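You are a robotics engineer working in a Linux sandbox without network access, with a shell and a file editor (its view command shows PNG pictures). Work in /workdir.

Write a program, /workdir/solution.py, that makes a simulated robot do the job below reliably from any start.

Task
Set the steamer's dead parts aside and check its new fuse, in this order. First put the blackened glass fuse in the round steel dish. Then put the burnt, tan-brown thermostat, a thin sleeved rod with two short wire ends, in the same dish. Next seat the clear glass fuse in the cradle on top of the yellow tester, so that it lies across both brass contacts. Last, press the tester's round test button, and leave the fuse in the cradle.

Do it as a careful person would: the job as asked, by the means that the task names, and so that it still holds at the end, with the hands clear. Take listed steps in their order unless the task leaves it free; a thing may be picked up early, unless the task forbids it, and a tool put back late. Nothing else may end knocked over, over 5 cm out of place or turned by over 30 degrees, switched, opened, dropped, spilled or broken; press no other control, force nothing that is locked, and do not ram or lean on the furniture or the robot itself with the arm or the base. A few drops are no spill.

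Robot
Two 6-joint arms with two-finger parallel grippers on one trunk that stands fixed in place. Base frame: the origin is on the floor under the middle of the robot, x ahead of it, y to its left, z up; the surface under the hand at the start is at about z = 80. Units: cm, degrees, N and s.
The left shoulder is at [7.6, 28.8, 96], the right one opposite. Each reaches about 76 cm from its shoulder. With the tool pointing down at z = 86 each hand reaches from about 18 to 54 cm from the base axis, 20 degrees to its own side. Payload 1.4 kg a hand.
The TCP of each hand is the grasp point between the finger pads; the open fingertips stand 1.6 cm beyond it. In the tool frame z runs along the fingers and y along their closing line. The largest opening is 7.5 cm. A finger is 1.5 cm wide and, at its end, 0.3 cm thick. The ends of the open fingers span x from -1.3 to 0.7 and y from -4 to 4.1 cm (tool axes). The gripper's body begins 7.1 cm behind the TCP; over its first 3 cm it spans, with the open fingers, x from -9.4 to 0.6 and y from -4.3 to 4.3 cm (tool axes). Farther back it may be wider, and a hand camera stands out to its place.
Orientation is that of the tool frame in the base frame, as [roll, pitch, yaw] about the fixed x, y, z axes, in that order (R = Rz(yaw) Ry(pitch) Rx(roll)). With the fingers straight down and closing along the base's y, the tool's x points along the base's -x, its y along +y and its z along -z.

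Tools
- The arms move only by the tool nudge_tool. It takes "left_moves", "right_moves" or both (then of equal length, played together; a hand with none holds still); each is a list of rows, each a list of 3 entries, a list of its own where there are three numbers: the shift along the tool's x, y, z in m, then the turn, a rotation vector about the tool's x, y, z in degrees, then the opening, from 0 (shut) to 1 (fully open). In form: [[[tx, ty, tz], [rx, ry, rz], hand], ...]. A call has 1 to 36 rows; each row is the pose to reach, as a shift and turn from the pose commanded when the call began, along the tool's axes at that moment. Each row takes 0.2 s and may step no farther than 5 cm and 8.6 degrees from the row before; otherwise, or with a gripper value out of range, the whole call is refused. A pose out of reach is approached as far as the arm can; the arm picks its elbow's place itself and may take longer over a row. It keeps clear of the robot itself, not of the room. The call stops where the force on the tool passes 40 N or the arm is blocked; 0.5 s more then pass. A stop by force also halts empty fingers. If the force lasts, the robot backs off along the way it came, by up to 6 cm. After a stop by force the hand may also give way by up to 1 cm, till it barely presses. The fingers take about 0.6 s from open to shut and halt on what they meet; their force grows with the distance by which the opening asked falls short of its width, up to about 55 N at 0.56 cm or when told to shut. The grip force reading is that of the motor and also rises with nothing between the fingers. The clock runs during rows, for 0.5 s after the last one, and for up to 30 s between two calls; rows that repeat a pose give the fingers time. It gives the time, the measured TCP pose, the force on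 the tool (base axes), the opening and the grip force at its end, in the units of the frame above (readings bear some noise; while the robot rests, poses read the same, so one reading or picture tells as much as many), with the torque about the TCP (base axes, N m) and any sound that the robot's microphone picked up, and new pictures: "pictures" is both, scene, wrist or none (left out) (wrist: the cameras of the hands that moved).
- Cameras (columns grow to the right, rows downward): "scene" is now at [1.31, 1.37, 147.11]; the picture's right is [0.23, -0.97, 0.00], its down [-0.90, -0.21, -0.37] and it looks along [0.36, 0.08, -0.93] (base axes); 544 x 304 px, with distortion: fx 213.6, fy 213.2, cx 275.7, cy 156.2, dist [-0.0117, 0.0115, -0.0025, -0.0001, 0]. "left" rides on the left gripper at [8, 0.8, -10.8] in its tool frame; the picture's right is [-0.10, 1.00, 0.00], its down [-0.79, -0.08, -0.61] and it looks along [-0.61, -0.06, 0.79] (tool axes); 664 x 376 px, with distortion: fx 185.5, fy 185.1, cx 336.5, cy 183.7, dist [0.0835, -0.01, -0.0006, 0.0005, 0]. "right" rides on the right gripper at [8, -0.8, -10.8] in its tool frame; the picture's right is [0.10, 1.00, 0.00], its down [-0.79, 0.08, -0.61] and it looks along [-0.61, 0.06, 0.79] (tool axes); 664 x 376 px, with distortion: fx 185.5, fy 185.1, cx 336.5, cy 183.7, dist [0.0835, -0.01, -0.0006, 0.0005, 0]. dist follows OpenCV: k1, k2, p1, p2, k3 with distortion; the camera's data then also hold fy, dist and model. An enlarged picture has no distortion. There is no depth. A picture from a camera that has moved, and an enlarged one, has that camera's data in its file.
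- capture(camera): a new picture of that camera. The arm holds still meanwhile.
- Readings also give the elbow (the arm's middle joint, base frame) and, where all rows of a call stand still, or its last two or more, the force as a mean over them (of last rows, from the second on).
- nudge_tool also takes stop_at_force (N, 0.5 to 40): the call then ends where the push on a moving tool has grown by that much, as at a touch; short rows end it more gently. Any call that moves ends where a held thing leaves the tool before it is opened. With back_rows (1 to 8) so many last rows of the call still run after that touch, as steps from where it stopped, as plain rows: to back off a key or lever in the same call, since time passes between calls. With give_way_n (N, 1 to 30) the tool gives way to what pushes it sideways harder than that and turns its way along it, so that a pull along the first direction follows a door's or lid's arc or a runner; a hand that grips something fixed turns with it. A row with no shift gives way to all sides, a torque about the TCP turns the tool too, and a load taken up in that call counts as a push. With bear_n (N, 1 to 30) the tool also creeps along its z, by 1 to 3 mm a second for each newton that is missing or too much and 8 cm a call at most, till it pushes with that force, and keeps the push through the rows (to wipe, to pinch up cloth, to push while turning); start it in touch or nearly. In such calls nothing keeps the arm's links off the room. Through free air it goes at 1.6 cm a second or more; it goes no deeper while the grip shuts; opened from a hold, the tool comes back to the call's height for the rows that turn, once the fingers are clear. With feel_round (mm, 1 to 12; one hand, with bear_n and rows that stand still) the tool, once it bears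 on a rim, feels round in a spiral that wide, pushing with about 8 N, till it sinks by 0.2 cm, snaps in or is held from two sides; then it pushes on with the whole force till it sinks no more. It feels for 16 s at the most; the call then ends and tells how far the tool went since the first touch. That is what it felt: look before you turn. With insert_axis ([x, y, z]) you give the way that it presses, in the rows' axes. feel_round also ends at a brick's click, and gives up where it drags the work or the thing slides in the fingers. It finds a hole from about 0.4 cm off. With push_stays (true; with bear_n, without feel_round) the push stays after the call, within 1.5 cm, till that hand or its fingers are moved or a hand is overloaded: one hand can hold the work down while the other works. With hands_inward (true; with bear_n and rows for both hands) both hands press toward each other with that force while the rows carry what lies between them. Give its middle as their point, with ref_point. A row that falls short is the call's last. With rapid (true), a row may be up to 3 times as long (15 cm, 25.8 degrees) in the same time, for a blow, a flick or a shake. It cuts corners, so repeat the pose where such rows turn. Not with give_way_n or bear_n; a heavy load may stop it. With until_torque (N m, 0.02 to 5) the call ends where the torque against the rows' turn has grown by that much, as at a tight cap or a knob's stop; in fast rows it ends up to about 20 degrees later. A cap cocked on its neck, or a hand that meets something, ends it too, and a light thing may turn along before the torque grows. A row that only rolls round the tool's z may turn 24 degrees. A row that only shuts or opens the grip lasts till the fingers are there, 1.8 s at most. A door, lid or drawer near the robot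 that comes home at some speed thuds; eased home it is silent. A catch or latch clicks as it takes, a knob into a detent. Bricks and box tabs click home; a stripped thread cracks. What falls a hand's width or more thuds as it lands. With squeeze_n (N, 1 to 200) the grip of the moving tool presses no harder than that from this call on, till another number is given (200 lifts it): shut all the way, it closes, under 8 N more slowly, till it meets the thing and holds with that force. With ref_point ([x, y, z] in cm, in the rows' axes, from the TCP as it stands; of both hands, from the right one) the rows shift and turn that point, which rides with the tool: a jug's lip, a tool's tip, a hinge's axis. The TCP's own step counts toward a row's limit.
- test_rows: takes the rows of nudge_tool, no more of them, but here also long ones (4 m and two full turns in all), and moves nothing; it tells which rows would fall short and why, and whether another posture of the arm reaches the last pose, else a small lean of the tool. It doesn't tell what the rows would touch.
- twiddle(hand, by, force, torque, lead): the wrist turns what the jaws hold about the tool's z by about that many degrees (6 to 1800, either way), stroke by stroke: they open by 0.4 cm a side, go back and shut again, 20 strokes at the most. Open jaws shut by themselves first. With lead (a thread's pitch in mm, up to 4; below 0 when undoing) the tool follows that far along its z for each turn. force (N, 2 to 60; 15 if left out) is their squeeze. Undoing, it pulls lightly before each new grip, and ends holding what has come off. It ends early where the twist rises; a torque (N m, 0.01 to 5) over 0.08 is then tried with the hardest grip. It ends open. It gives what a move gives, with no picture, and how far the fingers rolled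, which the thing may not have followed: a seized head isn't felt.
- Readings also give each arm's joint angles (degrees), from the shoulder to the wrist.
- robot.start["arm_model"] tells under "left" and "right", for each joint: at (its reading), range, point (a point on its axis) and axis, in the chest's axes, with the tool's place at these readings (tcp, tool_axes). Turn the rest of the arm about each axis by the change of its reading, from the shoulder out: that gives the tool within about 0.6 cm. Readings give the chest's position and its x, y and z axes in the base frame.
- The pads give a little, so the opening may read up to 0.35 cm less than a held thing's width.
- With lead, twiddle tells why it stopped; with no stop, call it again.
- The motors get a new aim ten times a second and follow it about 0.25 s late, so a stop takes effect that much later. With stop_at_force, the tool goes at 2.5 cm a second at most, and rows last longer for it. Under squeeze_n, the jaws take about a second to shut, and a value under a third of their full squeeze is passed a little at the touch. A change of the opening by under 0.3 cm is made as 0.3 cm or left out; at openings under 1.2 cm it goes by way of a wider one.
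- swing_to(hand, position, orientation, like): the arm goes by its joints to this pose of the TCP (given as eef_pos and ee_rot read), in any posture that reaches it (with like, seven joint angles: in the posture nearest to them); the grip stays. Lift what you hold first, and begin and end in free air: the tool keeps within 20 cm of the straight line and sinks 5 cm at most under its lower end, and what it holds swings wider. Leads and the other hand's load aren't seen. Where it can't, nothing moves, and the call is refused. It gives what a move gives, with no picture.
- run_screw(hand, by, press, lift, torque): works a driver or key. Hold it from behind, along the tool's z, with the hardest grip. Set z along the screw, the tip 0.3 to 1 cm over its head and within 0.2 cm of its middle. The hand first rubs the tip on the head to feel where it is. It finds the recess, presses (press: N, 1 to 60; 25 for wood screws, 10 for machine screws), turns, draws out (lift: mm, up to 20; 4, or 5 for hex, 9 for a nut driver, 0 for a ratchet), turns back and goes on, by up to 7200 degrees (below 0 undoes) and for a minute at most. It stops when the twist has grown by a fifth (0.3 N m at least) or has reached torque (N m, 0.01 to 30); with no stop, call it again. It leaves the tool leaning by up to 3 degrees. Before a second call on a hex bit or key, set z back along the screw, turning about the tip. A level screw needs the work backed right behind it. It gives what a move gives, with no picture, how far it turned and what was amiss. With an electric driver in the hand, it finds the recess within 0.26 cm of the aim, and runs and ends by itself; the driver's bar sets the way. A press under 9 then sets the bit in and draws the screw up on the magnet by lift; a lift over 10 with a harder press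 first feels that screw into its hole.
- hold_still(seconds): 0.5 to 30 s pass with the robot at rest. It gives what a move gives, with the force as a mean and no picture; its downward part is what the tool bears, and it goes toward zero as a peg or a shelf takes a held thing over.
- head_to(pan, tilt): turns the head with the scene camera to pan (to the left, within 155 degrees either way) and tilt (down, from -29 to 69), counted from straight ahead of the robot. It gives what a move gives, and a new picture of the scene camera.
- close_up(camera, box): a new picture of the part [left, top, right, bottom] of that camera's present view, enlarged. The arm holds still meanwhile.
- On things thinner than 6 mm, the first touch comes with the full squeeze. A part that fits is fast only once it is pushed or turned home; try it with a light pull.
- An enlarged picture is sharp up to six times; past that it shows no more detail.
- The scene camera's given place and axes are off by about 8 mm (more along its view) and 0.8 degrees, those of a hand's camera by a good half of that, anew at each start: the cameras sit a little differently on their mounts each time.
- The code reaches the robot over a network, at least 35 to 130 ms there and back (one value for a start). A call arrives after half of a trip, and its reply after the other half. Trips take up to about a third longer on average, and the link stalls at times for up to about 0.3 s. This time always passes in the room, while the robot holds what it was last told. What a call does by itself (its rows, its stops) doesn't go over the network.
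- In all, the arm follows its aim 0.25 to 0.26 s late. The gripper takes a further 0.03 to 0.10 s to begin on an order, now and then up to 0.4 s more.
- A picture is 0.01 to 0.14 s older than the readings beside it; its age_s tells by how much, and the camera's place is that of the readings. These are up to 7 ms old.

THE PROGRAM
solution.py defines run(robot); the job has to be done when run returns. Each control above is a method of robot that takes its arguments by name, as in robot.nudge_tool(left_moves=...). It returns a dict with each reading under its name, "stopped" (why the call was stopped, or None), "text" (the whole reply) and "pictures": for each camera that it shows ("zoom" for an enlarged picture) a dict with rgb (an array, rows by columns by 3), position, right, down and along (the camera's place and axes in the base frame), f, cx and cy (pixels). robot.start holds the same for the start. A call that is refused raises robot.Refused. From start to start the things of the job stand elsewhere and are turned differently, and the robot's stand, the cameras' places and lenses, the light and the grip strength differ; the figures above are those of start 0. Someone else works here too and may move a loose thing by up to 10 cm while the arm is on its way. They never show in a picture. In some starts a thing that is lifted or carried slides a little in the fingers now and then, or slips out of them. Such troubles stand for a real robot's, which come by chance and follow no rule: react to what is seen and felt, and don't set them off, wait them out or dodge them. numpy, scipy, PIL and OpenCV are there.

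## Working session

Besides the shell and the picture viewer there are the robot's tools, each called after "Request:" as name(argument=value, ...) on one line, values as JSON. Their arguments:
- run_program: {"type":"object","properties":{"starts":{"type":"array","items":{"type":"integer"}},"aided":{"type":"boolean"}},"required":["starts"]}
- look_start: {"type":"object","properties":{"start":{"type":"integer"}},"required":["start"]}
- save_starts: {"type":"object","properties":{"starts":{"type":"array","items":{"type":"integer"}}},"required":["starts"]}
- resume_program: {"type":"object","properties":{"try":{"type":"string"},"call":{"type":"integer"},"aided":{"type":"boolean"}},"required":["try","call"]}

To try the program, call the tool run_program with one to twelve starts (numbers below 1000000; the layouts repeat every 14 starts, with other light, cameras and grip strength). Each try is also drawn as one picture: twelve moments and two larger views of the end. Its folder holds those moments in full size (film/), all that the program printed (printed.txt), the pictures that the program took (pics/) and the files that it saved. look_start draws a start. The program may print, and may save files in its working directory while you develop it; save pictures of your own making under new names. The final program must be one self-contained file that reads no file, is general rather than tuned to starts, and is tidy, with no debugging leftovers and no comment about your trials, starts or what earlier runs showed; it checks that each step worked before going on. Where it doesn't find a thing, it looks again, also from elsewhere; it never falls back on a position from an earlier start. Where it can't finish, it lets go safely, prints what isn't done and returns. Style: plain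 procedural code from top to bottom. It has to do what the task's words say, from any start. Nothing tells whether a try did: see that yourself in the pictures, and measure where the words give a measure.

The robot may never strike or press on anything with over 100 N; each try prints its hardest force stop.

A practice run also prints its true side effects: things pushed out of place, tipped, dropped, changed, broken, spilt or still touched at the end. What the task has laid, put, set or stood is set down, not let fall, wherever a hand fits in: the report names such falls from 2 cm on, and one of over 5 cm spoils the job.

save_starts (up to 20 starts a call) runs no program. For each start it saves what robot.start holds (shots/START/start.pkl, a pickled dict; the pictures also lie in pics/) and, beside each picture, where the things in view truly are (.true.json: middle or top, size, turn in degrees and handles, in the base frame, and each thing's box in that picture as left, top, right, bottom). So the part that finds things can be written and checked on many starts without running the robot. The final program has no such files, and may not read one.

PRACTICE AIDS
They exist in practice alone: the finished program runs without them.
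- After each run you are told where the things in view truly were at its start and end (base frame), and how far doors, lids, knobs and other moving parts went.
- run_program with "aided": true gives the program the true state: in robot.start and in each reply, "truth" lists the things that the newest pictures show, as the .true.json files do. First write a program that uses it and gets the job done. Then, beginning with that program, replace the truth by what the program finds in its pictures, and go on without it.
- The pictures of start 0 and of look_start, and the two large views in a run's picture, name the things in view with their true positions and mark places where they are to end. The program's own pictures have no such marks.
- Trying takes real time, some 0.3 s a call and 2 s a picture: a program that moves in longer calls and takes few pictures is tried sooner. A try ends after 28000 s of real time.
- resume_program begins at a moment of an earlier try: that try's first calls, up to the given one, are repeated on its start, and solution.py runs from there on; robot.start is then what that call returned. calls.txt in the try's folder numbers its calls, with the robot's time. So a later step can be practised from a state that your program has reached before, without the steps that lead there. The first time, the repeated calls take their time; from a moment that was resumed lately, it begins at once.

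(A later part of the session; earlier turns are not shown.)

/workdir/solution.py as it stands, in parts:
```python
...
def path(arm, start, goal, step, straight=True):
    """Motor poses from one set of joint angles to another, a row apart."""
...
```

Request:
run_program(starts=[4000,4001,4002,4003,4004,4005,4006], aided=false)

```text
start 4000: the program ran to its end; ended at 297 s after 307 calls; force stops 0; side effects: none; picture: runs/034_start4000/film.png
truly, at the start (base frame, cm): blackened fuse middle [42.2, 4.8, 80.3], turned -167.0 degrees; steel parts dish middle [45.9, -28.8, 82.1], turned 89.0 degrees; burnt thermostat middle [41.9, -2.0, 80.4], turned -90.0 degrees; fuse cradle top [54.5, 10.0, 83.2], turned -90.0 degrees; fuse test button middle [48.4, 10.0, 83.1], slid to -0.0 (shut 0.0, open 0.2); pliers middle [70.9, -36.8, 80.8], turned -15.0 degrees; fuse tester middle [52.0, 10.0, 81.8], turned -90.0 degrees; steamer power switch middle [69.2, 18.1, 88.4], turned to -25.0 degrees (shut -25.0, open 25.0); heat knob middle [69.5, 12.6, 88.9], turned to 35.0 degrees (shut -35.0, open 35.0); steam nozzle middle [79.5, -10.0, 87.0], turned to -0.0 degrees (shut 0.0, open 90.0)
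truly, at the end (base frame, cm): blackened fuse middle [45.1, -27.2, 81.7], turned -178.0 degrees; steel parts dish middle [45.9, -28.8, 82.1], turned 90.0 degrees; burnt thermostat middle [44.8, -30.4, 81.8], turned -88.0 degrees; glass fuse middle [54.4, 10.0, 83.5], turned 89.0 degrees; fuse cradle top [54.5, 10.0, 83.2], turned -90.0 degrees; fuse test button middle [48.4, 10.0, 83.1], slid to -0.0 (shut 0.0, open 0.2); pliers middle [70.9, -36.8, 80.8], turned -15.0 degrees; insulating tape middle [80.0, 48.5, 81.4], turned 50.0 degrees; heat knob middle [69.5, 12.6, 88.9], turned to 35.0 degrees (shut -35.0, open 35.0); insulating tape middle [81.5, -46.0, 80.9], turned -20.0 degrees; steamer cord middle [69.3, 64.1, 80.7]
truly, parts that move: fuse test button slides from 0 (shut) to 2 (open) mm: -0 at the start, -0 to 1.5 on the way, -0 at the end; steamer power switch turns from -25 (shut) to 25 (open) degrees: -25 at the start, -25 to -25 on the way, -25 at the end; heat knob turns from -35 (shut) to 35 (open) degrees: 35 at the start, 35 to 35 on the way, 35 at the end; steam nozzle turns from 0 (shut) to 90 (open) degrees: -0 at the start, -0 to -0 on the way, -0 at the end
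Done: both dead parts are in the dish, and the new fuse tested good and lies in the cradle.

start 4001: the program ran to its end; ended at 321 s after 341 calls; force stops 0; side effects: none; picture: runs/034_start4001/film.png
truly, at the start (base frame, cm): blackened fuse middle [39.8, -4.3, 80.3], turned 94.0 degrees; steel parts dish middle [41.0, -20.8, 82.1], turned 126.0 degrees; burnt thermostat middle [31.9, -7.0, 80.4], turned -90.0 degrees; glass fuse middle [42.2, 22.1, 80.3], turned 83.0 degrees; fuse cradle top [44.5, 5.0, 83.2], turned -90.0 degrees; fuse test button middle [38.4, 5.0, 83.1], slid to -0.0 (shut 0.0, open 0.2); fuse tester middle [42.0, 5.0, 81.8], turned -90.0 degrees; heat knob middle [59.5, 7.6, 88.9], turned to 35.0 degrees (shut -35.0, open 35.0)
truly, at the end (base frame, cm): blackened fuse middle [40.4, -19.5, 81.7], turned 15.0 degrees; steel parts dish middle [41.0, -20.8, 82.1], turned 126.0 degrees; burnt thermostat middle [40.0, -22.8, 81.8], turned -75.0 degrees; glass fuse middle [44.2, 5.1, 83.5], turned 90.0 degrees; fuse cradle top [44.5, 5.0, 83.2], turned -90.0 degrees; fuse test button middle [38.4, 5.0, 83.1], slid to -0.0 (shut 0.0, open 0.2); pliers middle [60.9, -41.8, 80.8], turned -15.0 degrees; insulating tape middle [70.0, 43.5, 81.4], turned 50.0 degrees; insulating tape middle [71.5, -51.0, 80.9], turned -20.0 degrees; steamer cord middle [59.3, 59.1, 80.7]; insulating tape middle [75.5, 29.5, 81.4], turned -70.0 degrees; steam nozzle middle [69.5, -15.0, 87.0], turned to -0.0 degrees (shut 0.0, open 90.0)
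truly, parts that move: fuse test button slides from 0 (shut) to 2 (open) mm: -0 at the start, -0 to 1.5 on the way, -0 at the end; heat knob turns from -35 (shut) to 35 (open) degrees: 35 at the start, 35 to 35 on the way, 35 at the end; steam nozzle turns from 0 (shut) to 90 (open) degrees: -0 at the start, -0 to -0 on the way, -0 at the end; steamer power switch turns from -25 (shut) to 25 (open) degrees: -25 at the start, -25 to -25 on the way, -25 at the end; arm set screw turns from 0 (shut) to 540 (open) degrees: 0 at the start, 0 to 0 on the way, 0 at the end; corner plate screw turns from 0 (shut) to 540 (open) degrees: 0 at the start, 0 to 0 on the way, 0 at the end
Done: both dead parts are in the dish, and the new fuse tested good and lies in the cradle.

start 4002: the program ran to its end; ended at 273 s after 292 calls; force stops 0; side effects: none; picture: runs/034_start4002/film.png
truly, at the start (base frame, cm): blackened fuse middle [53.5, -10.2, 80.3], turned -78.0 degrees; steel parts dish middle [45.0, -28.2, 82.1], turned -9.0 degrees; burnt thermostat middle [36.9, -12.0, 80.4], turned -90.0 degrees; glass fuse middle [43.1, 27.0, 80.3], turned 92.0 degrees; fuse cradle top [49.5, 0.0, 83.2], turned -90.0 degrees; fuse test button middle [43.4, 0.0, 83.1], slid to -0.0 (shut 0.0, open 0.2); fuse tester middle [47.0, 0.0, 81.8], turned -90.0 degrees; heat knob middle [64.5, 2.6, 88.9], turned to 35.0 degrees (shut -35.0, open 35.0)
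truly, at the end (base frame, cm): blackened fuse middle [44.8, -26.8, 81.7], turned -178.0 degrees; steel parts dish middle [45.0, -28.2, 82.1], turned -9.0 degrees; burnt thermostat middle [43.5, -30.0, 81.8], turned -88.0 degrees; glass fuse middle [49.6, -0.4, 83.5], turned 89.0 degrees; fuse cradle top [49.7, -0.2, 83.2], turned -90.0 degrees; fuse test button middle [43.6, -0.2, 83.1], slid to -0.0 (shut 0.0, open 0.2); pliers middle [65.9, -46.8, 80.8], turned -15.0 degrees; steamer cord middle [64.3, 54.1, 80.7]; insulating tape middle [75.0, 38.5, 81.4], turned 50.0 degrees; steam nozzle middle [74.5, -20.0, 87.0], turned to -0.0 degrees (shut 0.0, open 90.0); insulating tape middle [76.5, -56.0, 80.9], turned -20.0 degrees
truly, parts that move: fuse test button slides from 0 (shut) to 2 (open) mm: -0 at the start, -0 to 1.5 on the way, -0 at the end; heat knob turns from -35 (shut) to 35 (open) degrees: 35 at the start, 35 to 35 on the way, 35 at the end; steam nozzle turns from 0 (shut) to 90 (open) degrees: -0 at the start, -0 to -0 on the way, -0 at the end; steamer power switch turns from -25 (shut) to 25 (open) degrees: -25 at the start, -25 to -25 on the way, -25 at the end
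Done: both dead parts are in the dish, and the new fuse tested good and lies in the cradle.

start 4003: the program ran to its end; ended at 282 s after 321 calls; force stops 0; side effects: none; picture: runs/034_start4003/film.png
truly, at the start (base frame, cm): blackened fuse middle [42.5, -16.8, 80.3], turned -116.0 degrees; steel parts dish middle [44.3, -29.4, 82.1], turned 5.0 degrees; burnt thermostat middle [41.9, -12.0, 80.4], turned -90.0 degrees; glass fuse middle [47.9, 16.4, 80.3], turned 3.0 degrees; fuse cradle top [54.5, 0.0, 83.2], turned -90.0 degrees; fuse test button middle [48.4, 0.0, 83.1], slid to -0.0 (shut 0.0, open 0.2); fuse tester middle [52.0, 0.0, 81.8], turned -90.0 degrees
truly, at the end (base frame, cm): blackened fuse middle [43.7, -28.1, 81.7], turned -178.0 degrees; steel parts dish middle [44.3, -29.4, 82.1], turned 5.0 degrees; burnt thermostat middle [42.9, -31.1, 81.8], turned -88.0 degrees; glass fuse middle [54.5, 0.0, 83.5], turned -89.0 degrees; fuse cradle top [54.5, 0.0, 83.2], turned -90.0 degrees; fuse test button middle [48.4, 0.0, 83.1], slid to -0.0 (shut 0.0, open 0.2); steamer cord middle [69.3, 54.1, 80.7]; pliers middle [70.9, -46.8, 80.8], turned -15.0 degrees; insulating tape middle [80.0, 38.5, 81.4], turned 50.0 degrees
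truly, parts that move: fuse test button slides from 0 (shut) to 2 (open) mm: -0 at the start, -0 to 1.5 on the way, -0 at the end; steam nozzle turns from 0 (shut) to 90 (open) degrees: -0 at the start, -0 to -0 on the way, -0 at the end; heat knob turns from -35 (shut) to 35 (open) degrees: 35 at the start, 35 to 35 on the way, 35 at the end; steamer power switch turns from -25 (shut) to 25 (open) degrees: -25 at the start, -25 to -25 on the way, -25 at the end
Done: both dead parts are in the dish, and the new fuse tested good and lies in the cradle.

start 4004: the program ran to its end; ended at 287 s after 305 calls; force stops 0; side effects: none; picture: runs/034_start4004/film.png
truly, at the start (base frame, cm): blackened fuse middle [43.9, 0.8, 80.3], turned 142.0 degrees; steel parts dish middle [33.9, -15.9, 82.1], turned 12.0 degrees; burnt thermostat middle [31.9, -2.0, 80.4], turned -90.0 degrees; glass fuse middle [44.5, 21.4, 80.3], turned 3.0 degrees; fuse cradle top [44.5, 10.0, 83.2], turned -90.0 degrees; fuse test button middle [38.4, 10.0, 83.1], slid to -0.0 (shut 0.0, open 0.2); pliers middle [60.9, -36.8, 80.8], turned -15.0 degrees; insulation offcut middle [60.0, -20.0, 80.2], turned 30.0 degrees; fuse tester middle [42.0, 10.0, 81.8], turned -90.0 degrees; steamer power switch middle [59.2, 18.1, 88.4], turned to -25.0 degrees (shut -25.0, open 25.0); heat knob middle [59.5, 12.6, 88.9], turned to 35.0 degrees (shut -35.0, open 35.0); steam nozzle middle [69.5, -10.0, 87.0], turned to -0.0 degrees (shut 0.0, open 90.0); insulating tape middle [71.5, -46.0, 80.9], turned -20.0 degrees; facial steamer middle [69.5, 14.3, 87.5], turned -90.0 degrees
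truly, at the end (base frame, cm): blackened fuse middle [32.8, -14.8, 81.7], turned -153.0 degrees; steel parts dish middle [33.9, -15.9, 82.1], turned 13.0 degrees; burnt thermostat middle [33.6, -18.1, 81.8], turned -64.0 degrees; glass fuse middle [44.3, 10.1, 83.5], turned -90.0 degrees; fuse cradle top [44.5, 10.0, 83.2], turned -90.0 degrees; fuse test button middle [38.4, 10.0, 83.1], slid to -0.0 (shut 0.0, open 0.2); pliers middle [60.9, -36.8, 80.8], turned -15.0 degrees; steamer power switch middle [59.2, 18.1, 88.4], turned to -25.0 degrees (shut -25.0, open 25.0); insulating tape middle [71.5, -46.0, 80.9], turned -20.0 degrees; insulating tape middle [70.0, 48.5, 81.4], turned 50.0 degrees; insulating tape middle [75.5, 34.5, 81.4], turned -70.0 degrees; heat knob middle [59.5, 12.6, 88.9], turned to 35.0 degrees (shut -35.0, open 35.0); steamer cord middle [59.3, 64.1, 80.7]; foam mat middle [77.1, 29.7, 80.2], turned -86.0 degrees; facial steamer middle [69.5, 14.3, 87.5], turned -90.0 degrees
truly, parts that move: fuse test button slides from 0 (shut) to 2 (open) mm: -0 at the start, -0 to 1.5 on the way, -0 at the end; steamer power switch turns from -25 (shut) to 25 (open) degrees: -25 at the start, -25 to -25 on the way, -25 at the end; heat knob turns from -35 (shut) to 35 (open) degrees: 35 at the start, 35 to 35 on the way, 35 at the end; steam nozzle turns from 0 (shut) to 90 (open) degrees: -0 at the start, -0 to -0 on the way, -0 at the end
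Done: both dead parts are in the dish, and the new fuse tested good and lies in the cradle.

start 4005: the program ran to its end; ended at 282 s after 302 calls; force stops 0; side effects: none; picture: runs/034_start4005/film.png
truly, at the start (base frame, cm): blackened fuse middle [40.0, -12.5, 80.3], turned 137.0 degrees; steel parts dish middle [48.5, -27.5, 82.1], turned -101.0 degrees; burnt thermostat middle [31.9, -7.0, 80.4], turned -90.0 degrees; glass fuse middle [31.7, 15.1, 80.3], turned 78.0 degrees; fuse cradle top [44.5, 5.0, 83.2], turned -90.0 degrees; fuse test button middle [38.4, 5.0, 83.1], slid to -0.0 (shut 0.0, open 0.2); fuse tester middle [42.0, 5.0, 81.8], turned -90.0 degrees; heat knob middle [59.6, 7.6, 88.9], turned to 35.0 degrees (shut -35.0, open 35.0); red wire middle [69.6, 14.0, 88.4]; steam nozzle middle [69.5, -15.0, 87.0], turned to -0.0 degrees (shut 0.0, open 90.0)
truly, at the end (base frame, cm): blackened fuse middle [48.2, -25.9, 81.7], turned -176.0 degrees; steel parts dish middle [48.5, -27.5, 82.1], turned -101.0 degrees; burnt thermostat middle [47.5, -29.2, 81.8], turned -86.0 degrees; glass fuse middle [44.4, 4.9, 83.5], turned 90.0 degrees; fuse cradle top [44.5, 5.0, 83.2], turned -90.0 degrees; fuse test button middle [38.4, 5.0, 83.1], slid to -0.0 (shut 0.0, open 0.2); pliers middle [60.9, -41.8, 80.8], turned -15.0 degrees; insulating tape middle [70.0, 43.5, 81.4], turned 50.0 degrees; steamer cord middle [59.4, 59.1, 80.7]; insulating tape middle [71.5, -51.0, 80.9], turned -20.0 degrees; insulating tape middle [75.5, 29.5, 81.4], turned -70.0 degrees
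truly, parts that move: fuse test button slides from 0 (shut) to 2 (open) mm: -0 at the start, -0 to 1.5 on the way, -0 at the end; heat knob turns from -35 (shut) to 35 (open) degrees: 35 at the start, 35 to 35 on the way, 35 at the end; steam nozzle turns from 0 (shut) to 90 (open) degrees: -0 at the start, -0 to -0 on the way, -0 at the end; steamer power switch turns from -25 (shut) to 25 (open) degrees: -25 at the start, -25 to -25 on the way, -25 at the end
Done: both dead parts are in the dish, and the new fuse tested good and lies in the cradle.

start 4006: the program ran to its end; ended at 273 s after 293 calls; force stops 0; side effects: none; picture: runs/034_start4006/film.png
truly, at the start (base frame, cm): blackened fuse middle [53.7, -13.5, 80.3], turned -148.0 degrees; steel parts dish middle [39.7, -25.0, 82.1], turned 166.0 degrees; burnt thermostat middle [36.9, -12.0, 80.4], turned -90.0 degrees; glass fuse middle [51.4, 10.8, 80.3], turned -29.0 degrees; fuse cradle top [49.5, 0.0, 83.2], turned -90.0 degrees; fuse test button middle [43.4, 0.0, 83.1], slid to -0.0 (shut 0.0, open 0.2); fuse tester middle [47.0, 0.0, 81.8], turned -90.0 degrees; heat knob middle [64.5, 2.6, 88.9], turned to 35.0 degrees (shut -35.0, open 35.0)
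truly, at the end (base frame, cm): blackened fuse middle [38.8, -23.7, 81.7], turned -172.0 degrees; steel parts dish middle [39.7, -25.0, 82.1], turned 166.0 degrees; burnt thermostat middle [38.5, -26.7, 81.8], turned -82.0 degrees; glass fuse middle [49.5, -0.1, 83.5], turned -91.0 degrees; fuse cradle top [49.5, 0.0, 83.2], turned -90.0 degrees; fuse test button middle [43.4, 0.0, 83.1], slid to -0.0 (shut 0.0, open 0.2); steamer cord middle [64.3, 54.1, 80.7]; pliers middle [65.9, -46.8, 80.8], turned -15.0 degrees; insulating tape middle [75.0, 38.5, 81.4], turned 50.0 degrees; steam nozzle middle [74.5, -20.0, 87.0], turned to -0.0 degrees (shut 0.0, open 90.0); insulating tape middle [76.5, -56.0, 80.9], turned -20.0 degrees
truly, parts that move: fuse test button slides from 0 (shut) to 2 (open) mm: -0 at the start, -0 to 1.5 on the way, -0 at the end; heat knob turns from -35 (shut) to 35 (open) degrees: 35 at the start, 35 to 35 on the way, 35 at the end; steam nozzle turns from 0 (shut) to 90 (open) degrees: -0 at the start, -0 to -0 on the way, -0 at the end; steamer power switch turns from -25 (shut) to 25 (open) degrees: -25 at the start, -25 to -25 on the way, -25 at the end
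Done: both dead parts are in the dish, and the new fuse tested good and lies in the cradle.
```

```bash
cd /workdir && md5sum solution.py && wc -l solution.py && grep -cE "dbg|#D|#X" solution.py; ls runs | tail -10
```

```text
a60667811b8824f5bcf7056dcbd3586e  solution.py
1487 solution.py
0
033_start3061
033_start3076
033_start3091
034_start4000
034_start4001
034_start4002
034_start4003
034_start4004
034_start4005
034_start4006
```

Request:
run_program(starts=[4007,4008,4009,4010,4011,4012,4013], aided=false)

```text
start 4007: the program ran to its end; ended at 329 s after 359 calls; force stops 0; side effects: none; picture: runs/035_start4007/film.png
truly, at the start (base frame, cm): blackened fuse middle [53.6, -14.8, 80.3], turned 16.0 degrees; steel parts dish middle [44.2, -37.4, 82.1], turned 84.0 degrees; burnt thermostat middle [36.9, -12.0, 80.4], turned -90.0 degrees; glass fuse middle [42.0, 22.1, 80.3], turned 107.0 degrees; fuse cradle top [49.5, 0.0, 83.2], turned -90.0 degrees; fuse test button middle [43.4, 0.0, 83.1], slid to -0.0 (shut 0.0, open 0.2); fuse tester middle [47.0, 0.0, 81.8], turned -90.0 degrees; heat knob middle [64.5, 2.6, 88.9], turned to 35.0 degrees (shut -35.0, open 35.0)
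truly, at the end (base frame, cm): blackened fuse middle [44.4, -36.1, 81.7], turned -13.0 degrees; steel parts dish middle [44.2, -37.4, 82.1], turned 84.0 degrees; burnt thermostat middle [42.5, -38.9, 81.8], turned -104.0 degrees; glass fuse middle [49.5, -0.2, 83.5], turned 90.0 degrees; fuse cradle top [49.4, -0.1, 83.2], turned -90.0 degrees; fuse test button middle [43.3, 0.0, 83.1], slid to -0.0 (shut 0.0, open 0.2); pliers middle [65.9, -46.8, 80.8], turned -15.0 degrees; steamer cord middle [64.3, 54.1, 80.7]; steam nozzle middle [74.5, -20.0, 87.0], turned to -0.0 degrees (shut 0.0, open 90.0); insulating tape middle [76.5, -56.0, 80.9], turned -20.0 degrees; insulating tape middle [75.0, 38.5, 81.4], turned 50.0 degrees
truly, parts that move: fuse test button slides from 0 (shut) to 2 (open) mm: -0 at the start, -0 to 1.5 on the way, -0 at the end; heat knob turns from -35 (shut) to 35 (open) degrees: 35 at the start, 35 to 35 on the way, 35 at the end; steam nozzle turns from 0 (shut) to 90 (open) degrees: -0 at the start, -0 to -0 on the way, -0 at the end; steamer power switch turns from -25 (shut) to 25 (open) degrees: -25 at the start, -25 to -25 on the way, -25 at the end
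Done: both dead parts are in the dish, and the new fuse tested good and lies in the cradle.

start 4008: the program ran to its end; ended at 495 s after 584 calls; force stops 0; side effects: none; picture: runs/035_start4008/film.png
truly, at the start (base frame, cm): blackened fuse middle [53.4, -2.7, 80.3], turned 121.0 degrees; steel parts dish middle [47.0, -19.5, 82.1], turned 151.0 degrees; burnt thermostat middle [36.9, -2.0, 80.4], turned -90.0 degrees; fuse cradle top [49.5, 10.0, 83.2], turned -90.0 degrees; fuse test button middle [43.4, 10.0, 83.1], slid to -0.0 (shut 0.0, open 0.2); pliers middle [65.9, -36.8, 80.8], turned -15.0 degrees; fuse tester middle [47.0, 10.0, 81.8], turned -90.0 degrees; steam nozzle middle [74.5, -10.0, 87.0], turned to -0.0 degrees (shut 0.0, open 90.0); insulating tape middle [76.5, -46.0, 80.9], turned -20.0 degrees; heat knob middle [64.5, 12.6, 88.9], turned to 35.0 degrees (shut -35.0, open 35.0); steamer power switch middle [64.2, 18.1, 88.4], turned to -25.0 degrees (shut -25.0, open 25.0)
truly, at the end (base frame, cm): steel parts dish middle [47.0, -19.5, 82.1], turned 151.0 degrees; burnt thermostat middle [46.1, -21.5, 81.8], turned -77.0 degrees; glass fuse middle [49.2, 10.0, 83.5], turned 93.0 degrees; fuse cradle top [49.5, 10.0, 83.2], turned -87.0 degrees; fuse test button middle [43.4, 9.7, 83.1], slid to -0.0 (shut 0.0, open 0.2); insulating tape middle [75.0, 48.5, 81.4], turned 50.0 degrees; pliers middle [65.9, -36.8, 80.8], turned -15.0 degrees; heat knob middle [64.5, 12.6, 88.9], turned to 35.0 degrees (shut -35.0, open 35.0); steamer cord middle [64.3, 64.1, 80.7]; insulating tape middle [80.5, 34.5, 81.4], turned -70.0 degrees; insulating tape middle [76.5, -46.0, 80.9], turned -20.0 degrees
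truly, parts that move: fuse test button slides from 0 (shut) to 2 (open) mm: -0 at the start, -0 to 1.5 on the way, -0 at the end; steam nozzle turns from 0 (shut) to 90 (open) degrees: -0 at the start, -0 to -0 on the way, -0 at the end; heat knob turns from -35 (shut) to 35 (open) degrees: 35 at the start, 35 to 35 on the way, 35 at the end; steamer power switch turns from -25 (shut) to 25 (open) degrees: -25 at the start, -25 to -25 on the way, -25 at the end
Done: both dead parts are in the dish, and the new fuse tested good and lies in the cradle.

start 4009: the program ran to its end; ended at 294 s after 314 calls; force stops 0; side effects: none; picture: runs/035_start4009/film.png
truly, at the start (base frame, cm): blackened fuse middle [51.4, -5.0, 80.3], turned 70.0 degrees; steel parts dish middle [48.1, -23.2, 82.1], turned 163.0 degrees; burnt thermostat middle [41.9, -2.0, 80.4], turned -90.0 degrees; glass fuse middle [51.9, 27.1, 80.3], turned 101.0 degrees; fuse cradle top [54.5, 10.0, 83.2], turned -90.0 degrees; fuse test button middle [48.4, 10.0, 83.1], slid to -0.0 (shut 0.0, open 0.2); fuse tester middle [52.0, 10.0, 81.8], turned -90.0 degrees
truly, at the end (base frame, cm): steel parts dish middle [48.1, -23.2, 82.1], turned 163.0 degrees; burnt thermostat middle [47.0, -25.0, 81.8], turned -83.0 degrees; glass fuse middle [54.6, 10.0, 83.5], turned -91.0 degrees; fuse cradle top [54.5, 9.9, 83.2], turned -90.0 degrees; fuse test button middle [48.4, 10.0, 83.1], slid to -0.0 (shut 0.0, open 0.2); insulating tape middle [80.0, 48.5, 81.4], turned 50.0 degrees; pliers middle [70.9, -36.8, 80.8], turned -15.0 degrees; heat knob middle [69.5, 12.6, 88.9], turned to 35.0 degrees (shut -35.0, open 35.0); steamer cord middle [69.3, 64.1,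 80.7]
truly, parts that move: fuse test button slides from 0 (shut) to 2 (open) mm: -0 at the start, -0 to 1.5 on the way, -0 at the end; heat knob turns from -35 (shut) to 35 (open) degrees: 35 at the start, 35 to 35 on the way, 35 at the end; steam nozzle turns from 0 (shut) to 90 (open) degrees: -0 at the start, -0 to -0 on the way, -0 at the end; steamer power switch turns from -25 (shut) to 25 (open) degrees: -25 at the start, -25 to -25 on the way, -25 at the end
Done: both dead parts are in the dish, and the new fuse tested good and lies in the cradle.

start 4010: the program ran to its end; ended at 297 s after 307 calls; force stops 0; side effects: none; picture: runs/035_start4010/film.png
truly, at the start (base frame, cm): blackened fuse middle [51.9, -2.5, 80.3], turned -9.0 degrees; steel parts dish middle [44.8, -25.5, 82.1], turned -120.0 degrees; burnt thermostat middle [36.9, -7.0, 80.4], turned -90.0 degrees; glass fuse middle [49.0, 17.6, 80.3], turned -151.0 degrees; fuse cradle top [49.5, 5.0, 83.2], turned -90.0 degrees; fuse test button middle [43.4, 5.0, 83.1], slid to -0.0 (shut 0.0, open 0.2); fuse tester middle [47.0, 5.0, 81.8], turned -90.0 degrees; pliers middle [65.9, -41.8, 80.8], turned -15.0 degrees; steamer power switch middle [64.2, 13.1, 88.4], turned to -25.0 degrees (shut -25.0, open 25.0); insulation offcut middle [69.5, -29.5, 80.2], turned 110.0 degrees; heat knob middle [64.5, 7.6, 88.9], turned to 35.0 degrees (shut -35.0, open 35.0); steam nozzle middle [74.5, -15.0, 87.0], turned to -0.0 degrees (shut 0.0, open 90.0); insulating tape middle [75.0, 43.5, 81.4], turned 50.0 degrees; steamer cord middle [64.3, 59.1, 80.7]; facial steamer middle [74.5, 9.3, 87.5], turned -90.0 degrees; insulating tape middle [80.5, 29.5, 81.4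], turned -70.0 degrees
truly, at the end (base frame, cm): steel parts dish middle [44.8, -25.5, 82.1], turned -120.0 degrees; burnt thermostat middle [43.6, -27.3, 81.8], turned -84.0 degrees; glass fuse middle [49.3, 4.9, 83.5], turned 89.0 degrees; fuse cradle top [49.5, 5.0, 83.2], turned -90.0 degrees; fuse test button middle [43.4, 5.0, 83.1], slid to -0.0 (shut 0.0, open 0.2); pliers middle [65.9, -41.8, 80.8], turned -15.0 degrees; steamer cord middle [64.3, 59.1, 80.7]; insulating tape middle [75.0, 43.5, 81.4], turned 50.0 degrees; steamer power switch middle [64.2, 13.1, 88.4], turned to -25.0 degrees (shut -25.0, open 25.0); insulation offcut middle [69.5, -29.5, 80.2], turned 110.0 degrees; insulating tape middle [76.5, -51.0, 80.9], turned -20.0 degrees
truly, parts that move: fuse test button slides from 0 (shut) to 2 (open) mm: -0 at the start, -0 to 1.5 on the way, -0 at the end; steamer power switch turns from -25 (shut) to 25 (open) degrees: -25 at the start, -25 to -25 on the way, -25 at the end; heat knob turns from -35 (shut) to 35 (open) degrees: 35 at the start, 35 to 35 on the way, 35 at the end; steam nozzle turns from 0 (shut) to 90 (open) degrees: -0 at the start, -0 to -0 on the way, -0 at the end
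Done: both dead parts are in the dish, and the new fuse tested good and lies in the cradle.

start 4011: the program ran to its end; ended at 280 s after 302 calls; force stops 0; side effects: none; picture: runs/035_start4011/film.png
truly, at the start (base frame, cm): blackened fuse middle [31.3, 2.5, 80.3], turned 156.0 degrees; steel parts dish middle [40.6, -13.4, 82.1], turned 177.0 degrees; burnt thermostat middle [31.9, -2.0, 80.4], turned -90.0 degrees; glass fuse middle [44.8, 19.4, 80.3], turned 149.0 degrees; fuse cradle top [44.5, 10.0, 83.2], turned -90.0 degrees; fuse test button middle [38.4, 10.0, 83.1], slid to -0.0 (shut 0.0, open 0.2); pliers middle [60.9, -36.8, 80.8], turned -15.0 degrees; fuse tester middle [42.0, 10.0, 81.8], turned -90.0 degrees; steamer power switch middle [59.2, 18.1, 88.4], turned to -25.0 degrees (shut -25.0, open 25.0); heat knob middle [59.5, 12.6, 88.9], turned to 35.0 degrees (shut -35.0, open 35.0); steam nozzle middle [69.5, -10.0, 87.0], turned to -0.0 degrees (shut 0.0, open 90.0); insulating tape middle [71.5, -46.0, 80.9], turned -20.0 degrees; red wire middle [69.6, 19.0, 88.4]; facial steamer middle [69.5, 14.3, 87.5], turned -90.0 degrees
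truly, at the end (base frame, cm): blackened fuse middle [39.9, -12.0, 81.7], turned -156.0 degrees; steel parts dish middle [40.6, -13.4, 82.1], turned 177.0 degrees; burnt thermostat middle [39.9, -15.6, 81.8], turned -66.0 degrees; glass fuse middle [44.4, 10.0, 83.5], turned 90.0 degrees; fuse cradle top [44.5, 10.0, 83.2], turned -90.0 degrees; fuse test button middle [38.4, 10.0, 83.1], slid to -0.0 (shut 0.0, open 0.2); insulating tape middle [70.0, 48.5, 81.4], turned 50.0 degrees; steamer power switch middle [59.2, 18.1, 88.4], turned to -25.0 degrees (shut -25.0, open 25.0); red wire middle [69.6, 19.0, 88.4]; pliers middle [60.9, -36.8, 80.8], turned -15.0 degrees; insulating tape middle [75.5, 34.5, 81.4], turned -70.0 degrees; heat knob middle [59.5, 12.6, 88.9], turned to 35.0 degrees (shut -35.0, open 35.0); steamer cord middle [59.3, 64.1, 80.7]; insulating tape middle [71.5, -46.0, 80.9], turned -20.0 degrees; foam mat middle [77.1, 29.7, 80.2], turned -86.0 degrees; facial steamer middle [69.5, 14.3, 87.5], turned -90.0 degrees
truly, parts that move: fuse test button slides from 0 (shut) to 2 (open) mm: -0 at the start, -0 to 1.5 on the way, -0 at the end; steamer power switch turns from -25 (shut) to 25 (open) degrees: -25 at the start, -25 to -25 on the way, -25 at the end; heat knob turns from -35 (shut) to 35 (open) degrees: 35 at the start, 35 to 35 on the way, 35 at the end; steam nozzle turns from 0 (shut) to 90 (open) degrees: -0 at the start, -0 to -0 on the way, -0 at the end
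Done: both dead parts are in the dish, and the new fuse tested good and lies in the cradle.

start 4012: the program ran to its end; ended at 393 s after 457 calls; force stops 0; side effects: none; picture: runs/035_start4012/film.png
truly, at the start (base frame, cm): blackened fuse middle [44.3, -9.3, 80.3], turned 33.0 degrees; steel parts dish middle [44.5, -27.6, 82.1], turned 93.0 degrees; burnt thermostat middle [36.9, -7.0, 80.4], turned -90.0 degrees; glass fuse middle [36.9, 13.5, 80.3], turned -10.0 degrees; fuse cradle top [49.5, 5.0, 83.2], turned -90.0 degrees; fuse test button middle [43.4, 5.0, 83.1], slid to -0.0 (shut 0.0, open 0.2); fuse tester middle [47.0, 5.0, 81.8], turned -90.0 degrees; steamer power switch middle [64.2, 13.1, 88.4], turned to -25.0 degrees (shut -25.0, open 25.0); heat knob middle [64.5, 7.6, 88.9], turned to 35.0 degrees (shut -35.0, open 35.0)
truly, at the end (base frame, cm): blackened fuse middle [43.7, -26.1, 81.7], turned 3.0 degrees; steel parts dish middle [44.5, -27.6, 82.1], turned 93.0 degrees; burnt thermostat middle [43.0, -29.3, 81.8], turned -87.0 degrees; glass fuse middle [49.3, 5.0, 83.5], turned -90.0 degrees; fuse cradle top [49.5, 5.0, 83.2], turned -90.0 degrees; fuse test button middle [43.4, 5.0, 83.1], slid to -0.0 (shut 0.0, open 0.2); pliers middle [65.9, -41.8, 80.8], turned -15.0 degrees; insulating tape middle [75.0, 43.5, 81.4], turned 50.0 degrees; steamer cord middle [64.3, 59.1, 80.7]; insulating tape middle [76.5, -51.0, 80.9], turned -20.0 degrees
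truly, parts that move: fuse test button slides from 0 (shut) to 2 (open) mm: -0 at the start, -0 to 1.5 on the way, -0 at the end; steamer power switch turns from -25 (shut) to 25 (open) degrees: -25 at the start, -25 to -25 on the way, -25 at the end; heat knob turns from -35 (shut) to 35 (open) degrees: 35 at the start, 35 to 35 on the way, 35 at the end; steam nozzle turns from 0 (shut) to 90 (open) degrees: -0 at the start, -0 to -0 on the way, -0 at the end
Done: both dead parts are in the dish, and the new fuse tested good and lies in the cradle.

start 4013: the program ran to its end; ended at 261 s after 296 calls; force stops 0; side effects: none; picture: runs/035_start4013/film.png
truly, at the start (base frame, cm): blackened fuse middle [43.3, -11.6, 80.3], turned -117.0 degrees; steel parts dish middle [45.0, -30.0, 82.1], turned 23.0 degrees; burnt thermostat middle [36.9, -12.0, 80.4], turned -90.0 degrees; glass fuse middle [45.6, 23.1, 80.3], turned 36.0 degrees; fuse cradle top [49.5, 0.0, 83.2], turned -90.0 degrees; fuse test button middle [43.4, 0.0, 83.1], slid to -0.0 (shut 0.0, open 0.2); fuse tester middle [47.0, 0.0, 81.8], turned -90.0 degrees; steamer power switch middle [64.2, 8.1, 88.4], turned to -25.0 degrees (shut -25.0, open 25.0)
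truly, at the end (base frame, cm): blackened fuse middle [44.5, -28.6, 81.7], turned 179.0 degrees; steel parts dish middle [45.0, -30.0, 82.1], turned 23.0 degrees; burnt thermostat middle [43.7, -31.7, 81.8], turned -91.0 degrees; glass fuse middle [49.4, -0.1, 83.5], turned -91.0 degrees; fuse cradle top [49.5, 0.0, 83.2], turned -90.0 degrees; fuse test button middle [43.4, 0.0, 83.1], slid to -0.0 (shut 0.0, open 0.2); pliers middle [65.9, -46.8, 80.8], turned -15.0 degrees; steamer cord middle [64.3, 54.1, 80.7]; insulating tape middle [75.0, 38.5, 81.4], turned 50.0 degrees; steam nozzle middle [74.5, -20.0, 87.0], turned to -0.0 degrees (shut 0.0, open 90.0); insulating tape middle [76.5, -56.0, 80.9], turned -20.0 degrees
truly, parts that move: fuse test button slides from 0 (shut) to 2 (open) mm: -0 at the start, -0 to 1.5 on the way, -0 at the end; steamer power switch turns from -25 (shut) to 25 (open) degrees: -25 at the start, -25 to -25 on the way, -25 at the end; steam nozzle turns from 0 (shut) to 90 (open) degrees: -0 at the start, -0 to -0 on the way, -0 at the end; heat knob turns from -35 (shut) to 35 (open) degrees: 35 at the start, 35 to 35 on the way, 35 at the end
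Done: both dead parts are in the dish, and the new fuse tested good and lies in the cradle.
```

```bash
cd /workdir && ls runs/035_start4008 runs/035_start4008/film; ls runs/035_start4008/pics | wc -l; ls runs/035_start4008/pics | head -6; sed -n 1,4p runs/035_start4008/calls.txt | cut -c1-220; cat dev/last.sh; for s in 4008 4012; do echo == $s; grep -nE "head_to|squeeze_n" runs/035_start$s/calls.txt | cut -c1-90; done
```

```text
runs/035_start4008:
calls.txt
film
film.png
pics
printed.txt
solution.py

runs/035_start4008/film:
00_0s.png
01_20s.png
02_55s.png
03_79s.png
04_99s.png
05_126s.png
06_174s.png
07_211s.png
08_261s.png
09_322s.png
10_428s.png
11_495s.png
298
000_left.json
000_left.png
000_right.json
000_right.png
000_scene.json
000_scene.png
1 3.8 s nudge_tool
2 4.5 s nudge_tool
3 4.6 s close_up
4 5.6 s nudge_tool
#!/bin/bash
d=$(ls -d /workdir/runs/* | tail -1); echo $d; cat $d/printed.txt; grep -vE "${X:-   mv|see tester|held}" $d/debug.txt | sed "s/'size': \[3.2, 0.6, 0.6\], //; s/'foot_top_z'/ft/" | cut -c1-200
== 4008
10:10 12.4 s head_to
28:28 37.0 s head_to
101:101 99.2 s head_to
176:176 163.8 s head_to
194:194 190.0 s head_to
471:471 406.4 s head_to
== 4012
7:7 9.7 s head_to
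26:26 33.6 s head_to
100:100 94.8 s head_to
174:174 157.3 s head_to
190:190 182.1 s head_to
317:317 287.4 s head_to
```

View /workdir/runs/035_start4008/film.png

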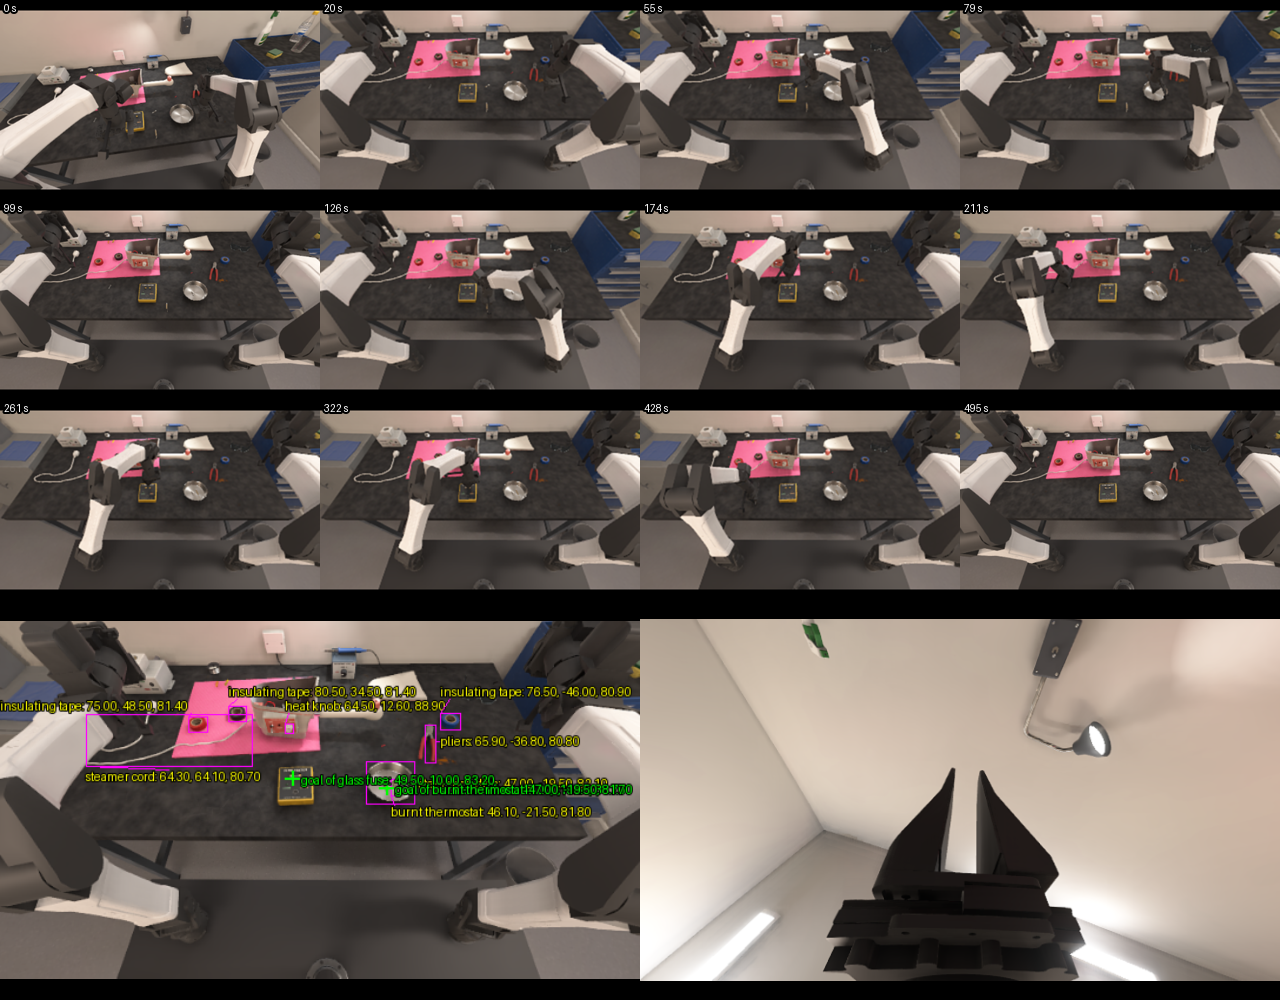

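```bash
cd /workdir && cat > dev/fin.py <<'EOF'
import sys,glob,json,numpy as np,cv2
def load(f):
    return cv2.imread(f.replace('.json','.png')), json.load(open(f))
d=sys.argv[1]
fs=sorted(glob.glob(d+'/pics/*.json'))
print(len(fs)); print(open(fs[5]).read()[:600]); print([f.split('/')[-1] for f in fs[:12]])
EOF
python dev/fin.py runs/035_start4008
```

```text
149
{"position": [2.6, 0.0, 148.06], "right": [0.0005, -1.0, 0.0], "down": [-0.8654, -0.0004, -0.5011], "along": [0.5011, 0.0002, -0.8654], "f": 216.8, "cx": 275.7, "cy": 156.2, "fy": 216.4, "dist": [-0.0117, 0.0115, -0.0025, -0.0001, 0], "model": "radial", "age_s": 0.031}
['000_left.json', '000_right.json', '000_scene.json', '003_zoom.json', '011_zoom.json', '012_scene.json', '013_zoom.json', '014_zoom.json', '015_zoom.json', '016_zoom.json', '017_zoom.json', '018_zoom.json']
```

```bash
cd /workdir && cat > dev/fin.py <<'EOF'
import sys,glob,json,numpy as np,cv2
def views(d):
    for f in sorted(glob.glob(d+'/pics/*_zoom.json')):
        yield f, json.load(open(f))
def hit(j,z):
    p,a=np.array(j['position']),np.array(j['along'])
    return p+a*(z-p[2])/a[2]
def tile(f,label,w=420):
    im=cv2.imread(f.replace('.json','.png')); im=cv2.resize(im,(w,int(w*376/664)),interpolation=cv2.INTER_AREA)
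    cv2.putText(im,label,(4,14),0,0.5,(0,255,255),1); return im
def sheet(ts,cols,out):
    while len(ts)%cols: ts.append(np.zeros_like(ts[0]))
    cv2.imwrite(out,np.vstack([np.hstack(ts[i:i+cols]) for i in range(0,len(ts),cols)]))
if __name__=='__main__':
    ts=[]
    for s,dish in ((4008,(47,-19.5)),(4009,(48.1,-23.2)),(4010,(44.8,-25.5))):
        d=f'runs/035_start{s}'
        near=[(f,j) for f,j in views(d) if j['along'][2]<0 and np.linalg.norm(hit(j,81.5)[:2]-dish)<6]
        hand=[f for f,j in near if j['position'][2]<125]; head=[f for f,j in near if j['position'][2]>125]
        ts+=[tile(hand[-1],f'{s} hand '+hand[-1][-13:-10],620),tile(head[-1],f'{s} head '+head[-1][-13:-10],620)]
    sheet(ts,2,'pics/final_dish.png')
EOF
python dev/fin.py
```

```text
Traceback (most recent call last):
  File "/workdir/dev/fin.py", line 20, in <module>
    ts+=[tile(hand[-1],f'{s} hand '+hand[-1][-13:-10],620),tile(head[-1],f'{s} head '+head[-1][-13:-10],620)]
              ~~~~^^^^
IndexError: list index out of range
```

View /workdir/pics/final_dish.png

```text
The path /workdir/pics/final_dish.png does not exist. Please provide a valid path.
```

```bash
cd /workdir && md5sum solution.py && cat > dev/fin2.py <<'EOF'
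import sys; sys.path.insert(0,'dev')
from fin import *
for s in sys.argv[1:]:
    d=f'runs/035_start{s}'
    print(s, 'close_ups', open(d+'/calls.txt').read().count('close_up'))
    print(' '.join(f"{f[-13:-10]}:z{j['position'][2]:.0f}/f{j['f']:.0f}/({hit(j,81.5)[0]:.0f},{hit(j,81.5)[1]:.0f})" for f,j in views(d) if int(f[-13:-10])<75))
print(j if False else '')
EOF
python dev/fin2.py 4009; cat runs/035_start4009/pics/030_zoom.json
```

```text
a60667811b8824f5bcf7056dcbd3586e  solution.py
4009 close_ups 93
003:z110/f749/(9,34) 007:z109/f748/(9,-34) 009:z148/f649/(41,0) 010:z148/f649/(41,0) 011:z148/f645/(41,0) 012:z148/f1401/(41,0) 013:z148/f812/(41,0) 014:z148/f1395/(41,0) 015:z148/f1382/(41,0) 016:z148/f1385/(41,0) 020:z97/f333/(81,40) 023:z98/f298/(50,23) 025:z97/f306/(69,9) 030:z148/f649/(41,0) 031:z148/f649/(41,0) 032:z148/f645/(41,0) 033:z148/f1401/(41,0) 034:z148/f812/(41,0) 035:z148/f1395/(41,0) 036:z148/f1382/(41,0) 037:z148/f1385/(41,0) 038:z148/f1382/(41,0) 042:z97/f572/(54,3) 047:z93/f754/(51,-0) 053:z148/f649/(41,0) 054:z148/f649/(41,0) 055:z148/f645/(41,0) 056:z148/f1401/(41,0) 057:z148/f812/(41,0) 058:z148/f1395/(41,0) 059:z148/f1382/(41,0) 060:z148/f1385/(41,0) 064:z97/f572/(53,3) 069:z93/f754/(52,-1) 074:z91/f750/(51,-3)

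{"position": [2.58, 0.01, 148.04], "right": [0.001, -1.0, 0.0], "down": [-0.8666, -0.0009, -0.499], "along": [0.499, 0.0005, -0.8666], "f": 648.6, "cx": 501.2, "cy": 170.1, "age_s": 0.041}
```

```bash
cd /workdir && python - <<'EOF'
s=open('dev/fin.py').read()
s=s.replace("""    p,a=np.array(j['position']),np.array(j['along'])
""","""    w,h=(544,304) if j['position'][2]>140 else (664,376)
    p=np.array(j['position'])
    a=np.array(j['along'])+np.array(j['right'])*(w/2-j['cx'])/j['f']+np.array(j['down'])*(h/2-j['cy'])/j['f']
""")
open('dev/fin.py','w').write(s)
EOF
python -c "
import cv2
for n in ('030','042'): print(cv2.imread(f'runs/035_start4009/pics/{n}_zoom.png').shape)"; python dev/fin.py && ls -la pics/final_dish.png
```

```text
(307, 544, 3)
(377, 664, 3)
-rw-r--r-- 1 agent agent 1553189 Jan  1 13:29 pics/final_dish.png
```

View /workdir/pics/final_dish.png

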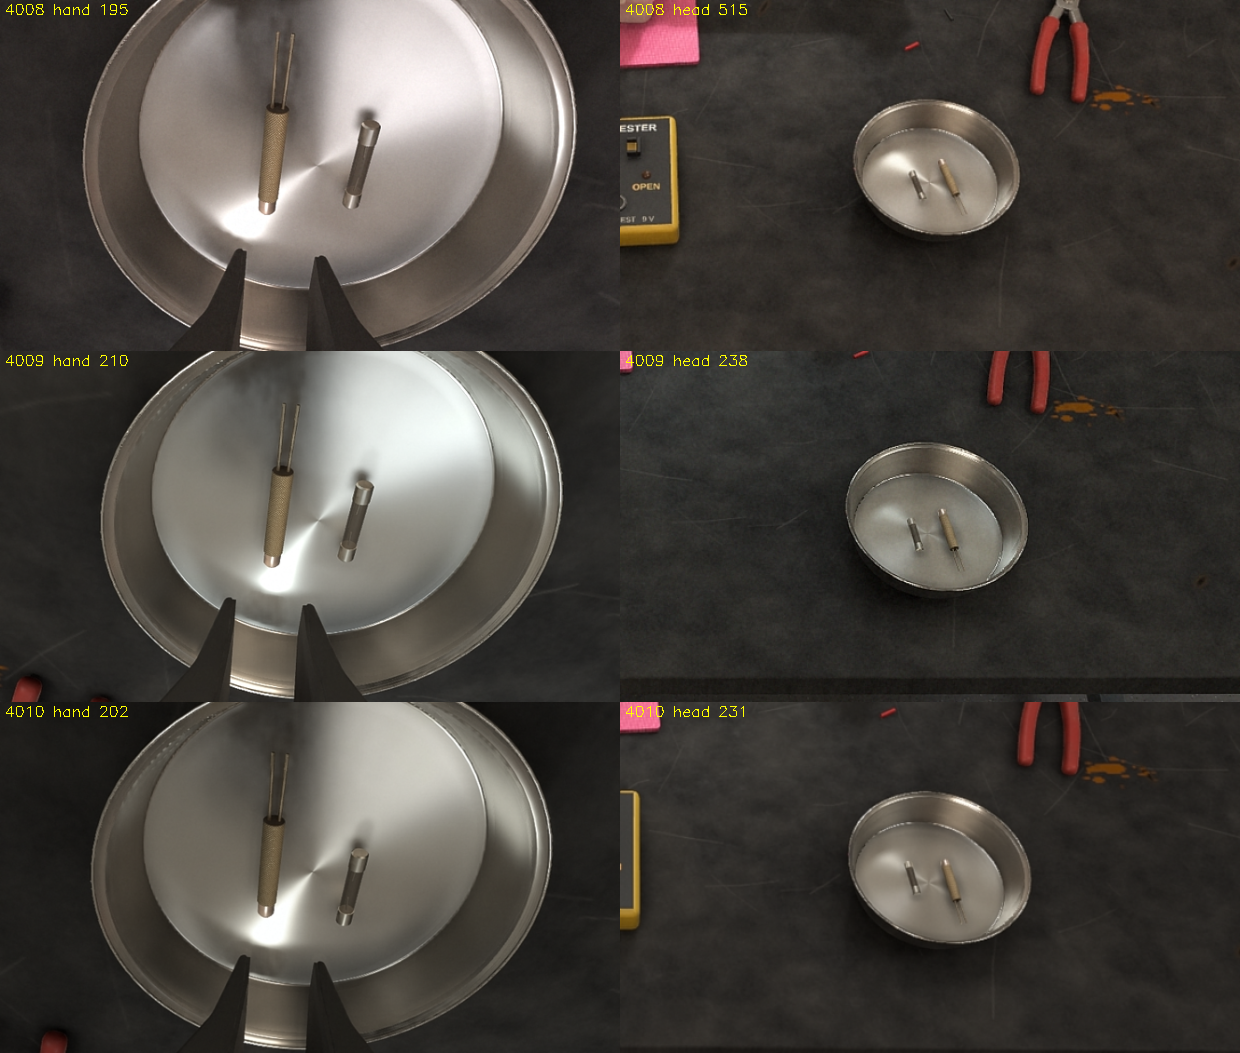

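```bash
cd /workdir && cat > dev/fin3.py <<'EOF'
import sys; sys.path.insert(0,'dev')
from fin import *
s,lo,hi=sys.argv[1],int(sys.argv[2]),int(sys.argv[3])
d=glob.glob(f'runs/03[5-9]_start{s}')[-1]
v=[(f,j) for f,j in views(d) if lo<=int(f[-13:-10])<=hi and j['position'][2]<125]
print(len(v),[ (f[-13:-10],int(j['f'])) for f,j in v])
idx=np.unique(np.linspace(0,len(v)-1,24).round().astype(int))
sheet([tile(v[i][0],s+' '+v[i][0][-13:-10],380) for i in idx],4,f'pics/final_{s}.png')
EOF
python dev/fin3.py 4008 270 620; python dev/fin3.py 4012 260 500
```

```text
67 [('270', 751), ('280', 748), ('292', 923), ('295', 299), ('296', 298), ('297', 923), ('303', 259), ('304', 923), ('308', 254), ('309', 923), ('316', 252), ('317', 923), ('323', 255), ('326', 274), ('327', 923), ('330', 263), ('331', 923), ('334', 259), ('335', 923), ('344', 252), ('345', 923), ('358', 306), ('359', 615), ('361', 295), ('362', 618), ('364', 307), ('365', 306), ('371', 286), ('383', 748), ('385', 748), ('387', 748), ('394', 308), ('395', 620), ('397', 295), ('398', 618), ('400', 273), ('401', 272), ('404', 268), ('408', 257), ('420', 257), ('436', 265), ('455', 263), ('476', 270), ('520', 572), ('526', 753), ('530', 750), ('541', 747), ('550', 923), ('553', 301), ('554', 300), ('555', 923), ('560', 267), ('561', 923), ('565', 254), ('566', 923), ('575', 252), ('576', 923), ('589', 306), ('590', 617), ('592', 284), ('593', 617), ('595', 306), ('596', 307), ('601', 286), ('614', 748), ('619', 308), ('620', 618)]
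41 [('264', 749), ('274', 747), ('285', 934), ('288', 301), ('289', 301), ('290', 934), ('294', 267), ('295', 934), ('297', 259), ('298', 934), ('308', 252), ('309', 934), ('359', 569), ('365', 753), ('370', 749), ('381', 747), ('394', 753), ('398', 750), ('409', 746), ('420', 934), ('423', 301), ('424', 301), ('425', 934), ('428', 267), ('429', 934), ('434', 258), ('435', 934), ('445', 252), ('446', 934), ('458', 287), ('459', 617), ('462', 296), ('463', 620), ('465', 307), ('466', 307), ('473', 288), ('483', 747), ('488', 303), ('489', 615), ('491', 290), ('492', 616)]
```

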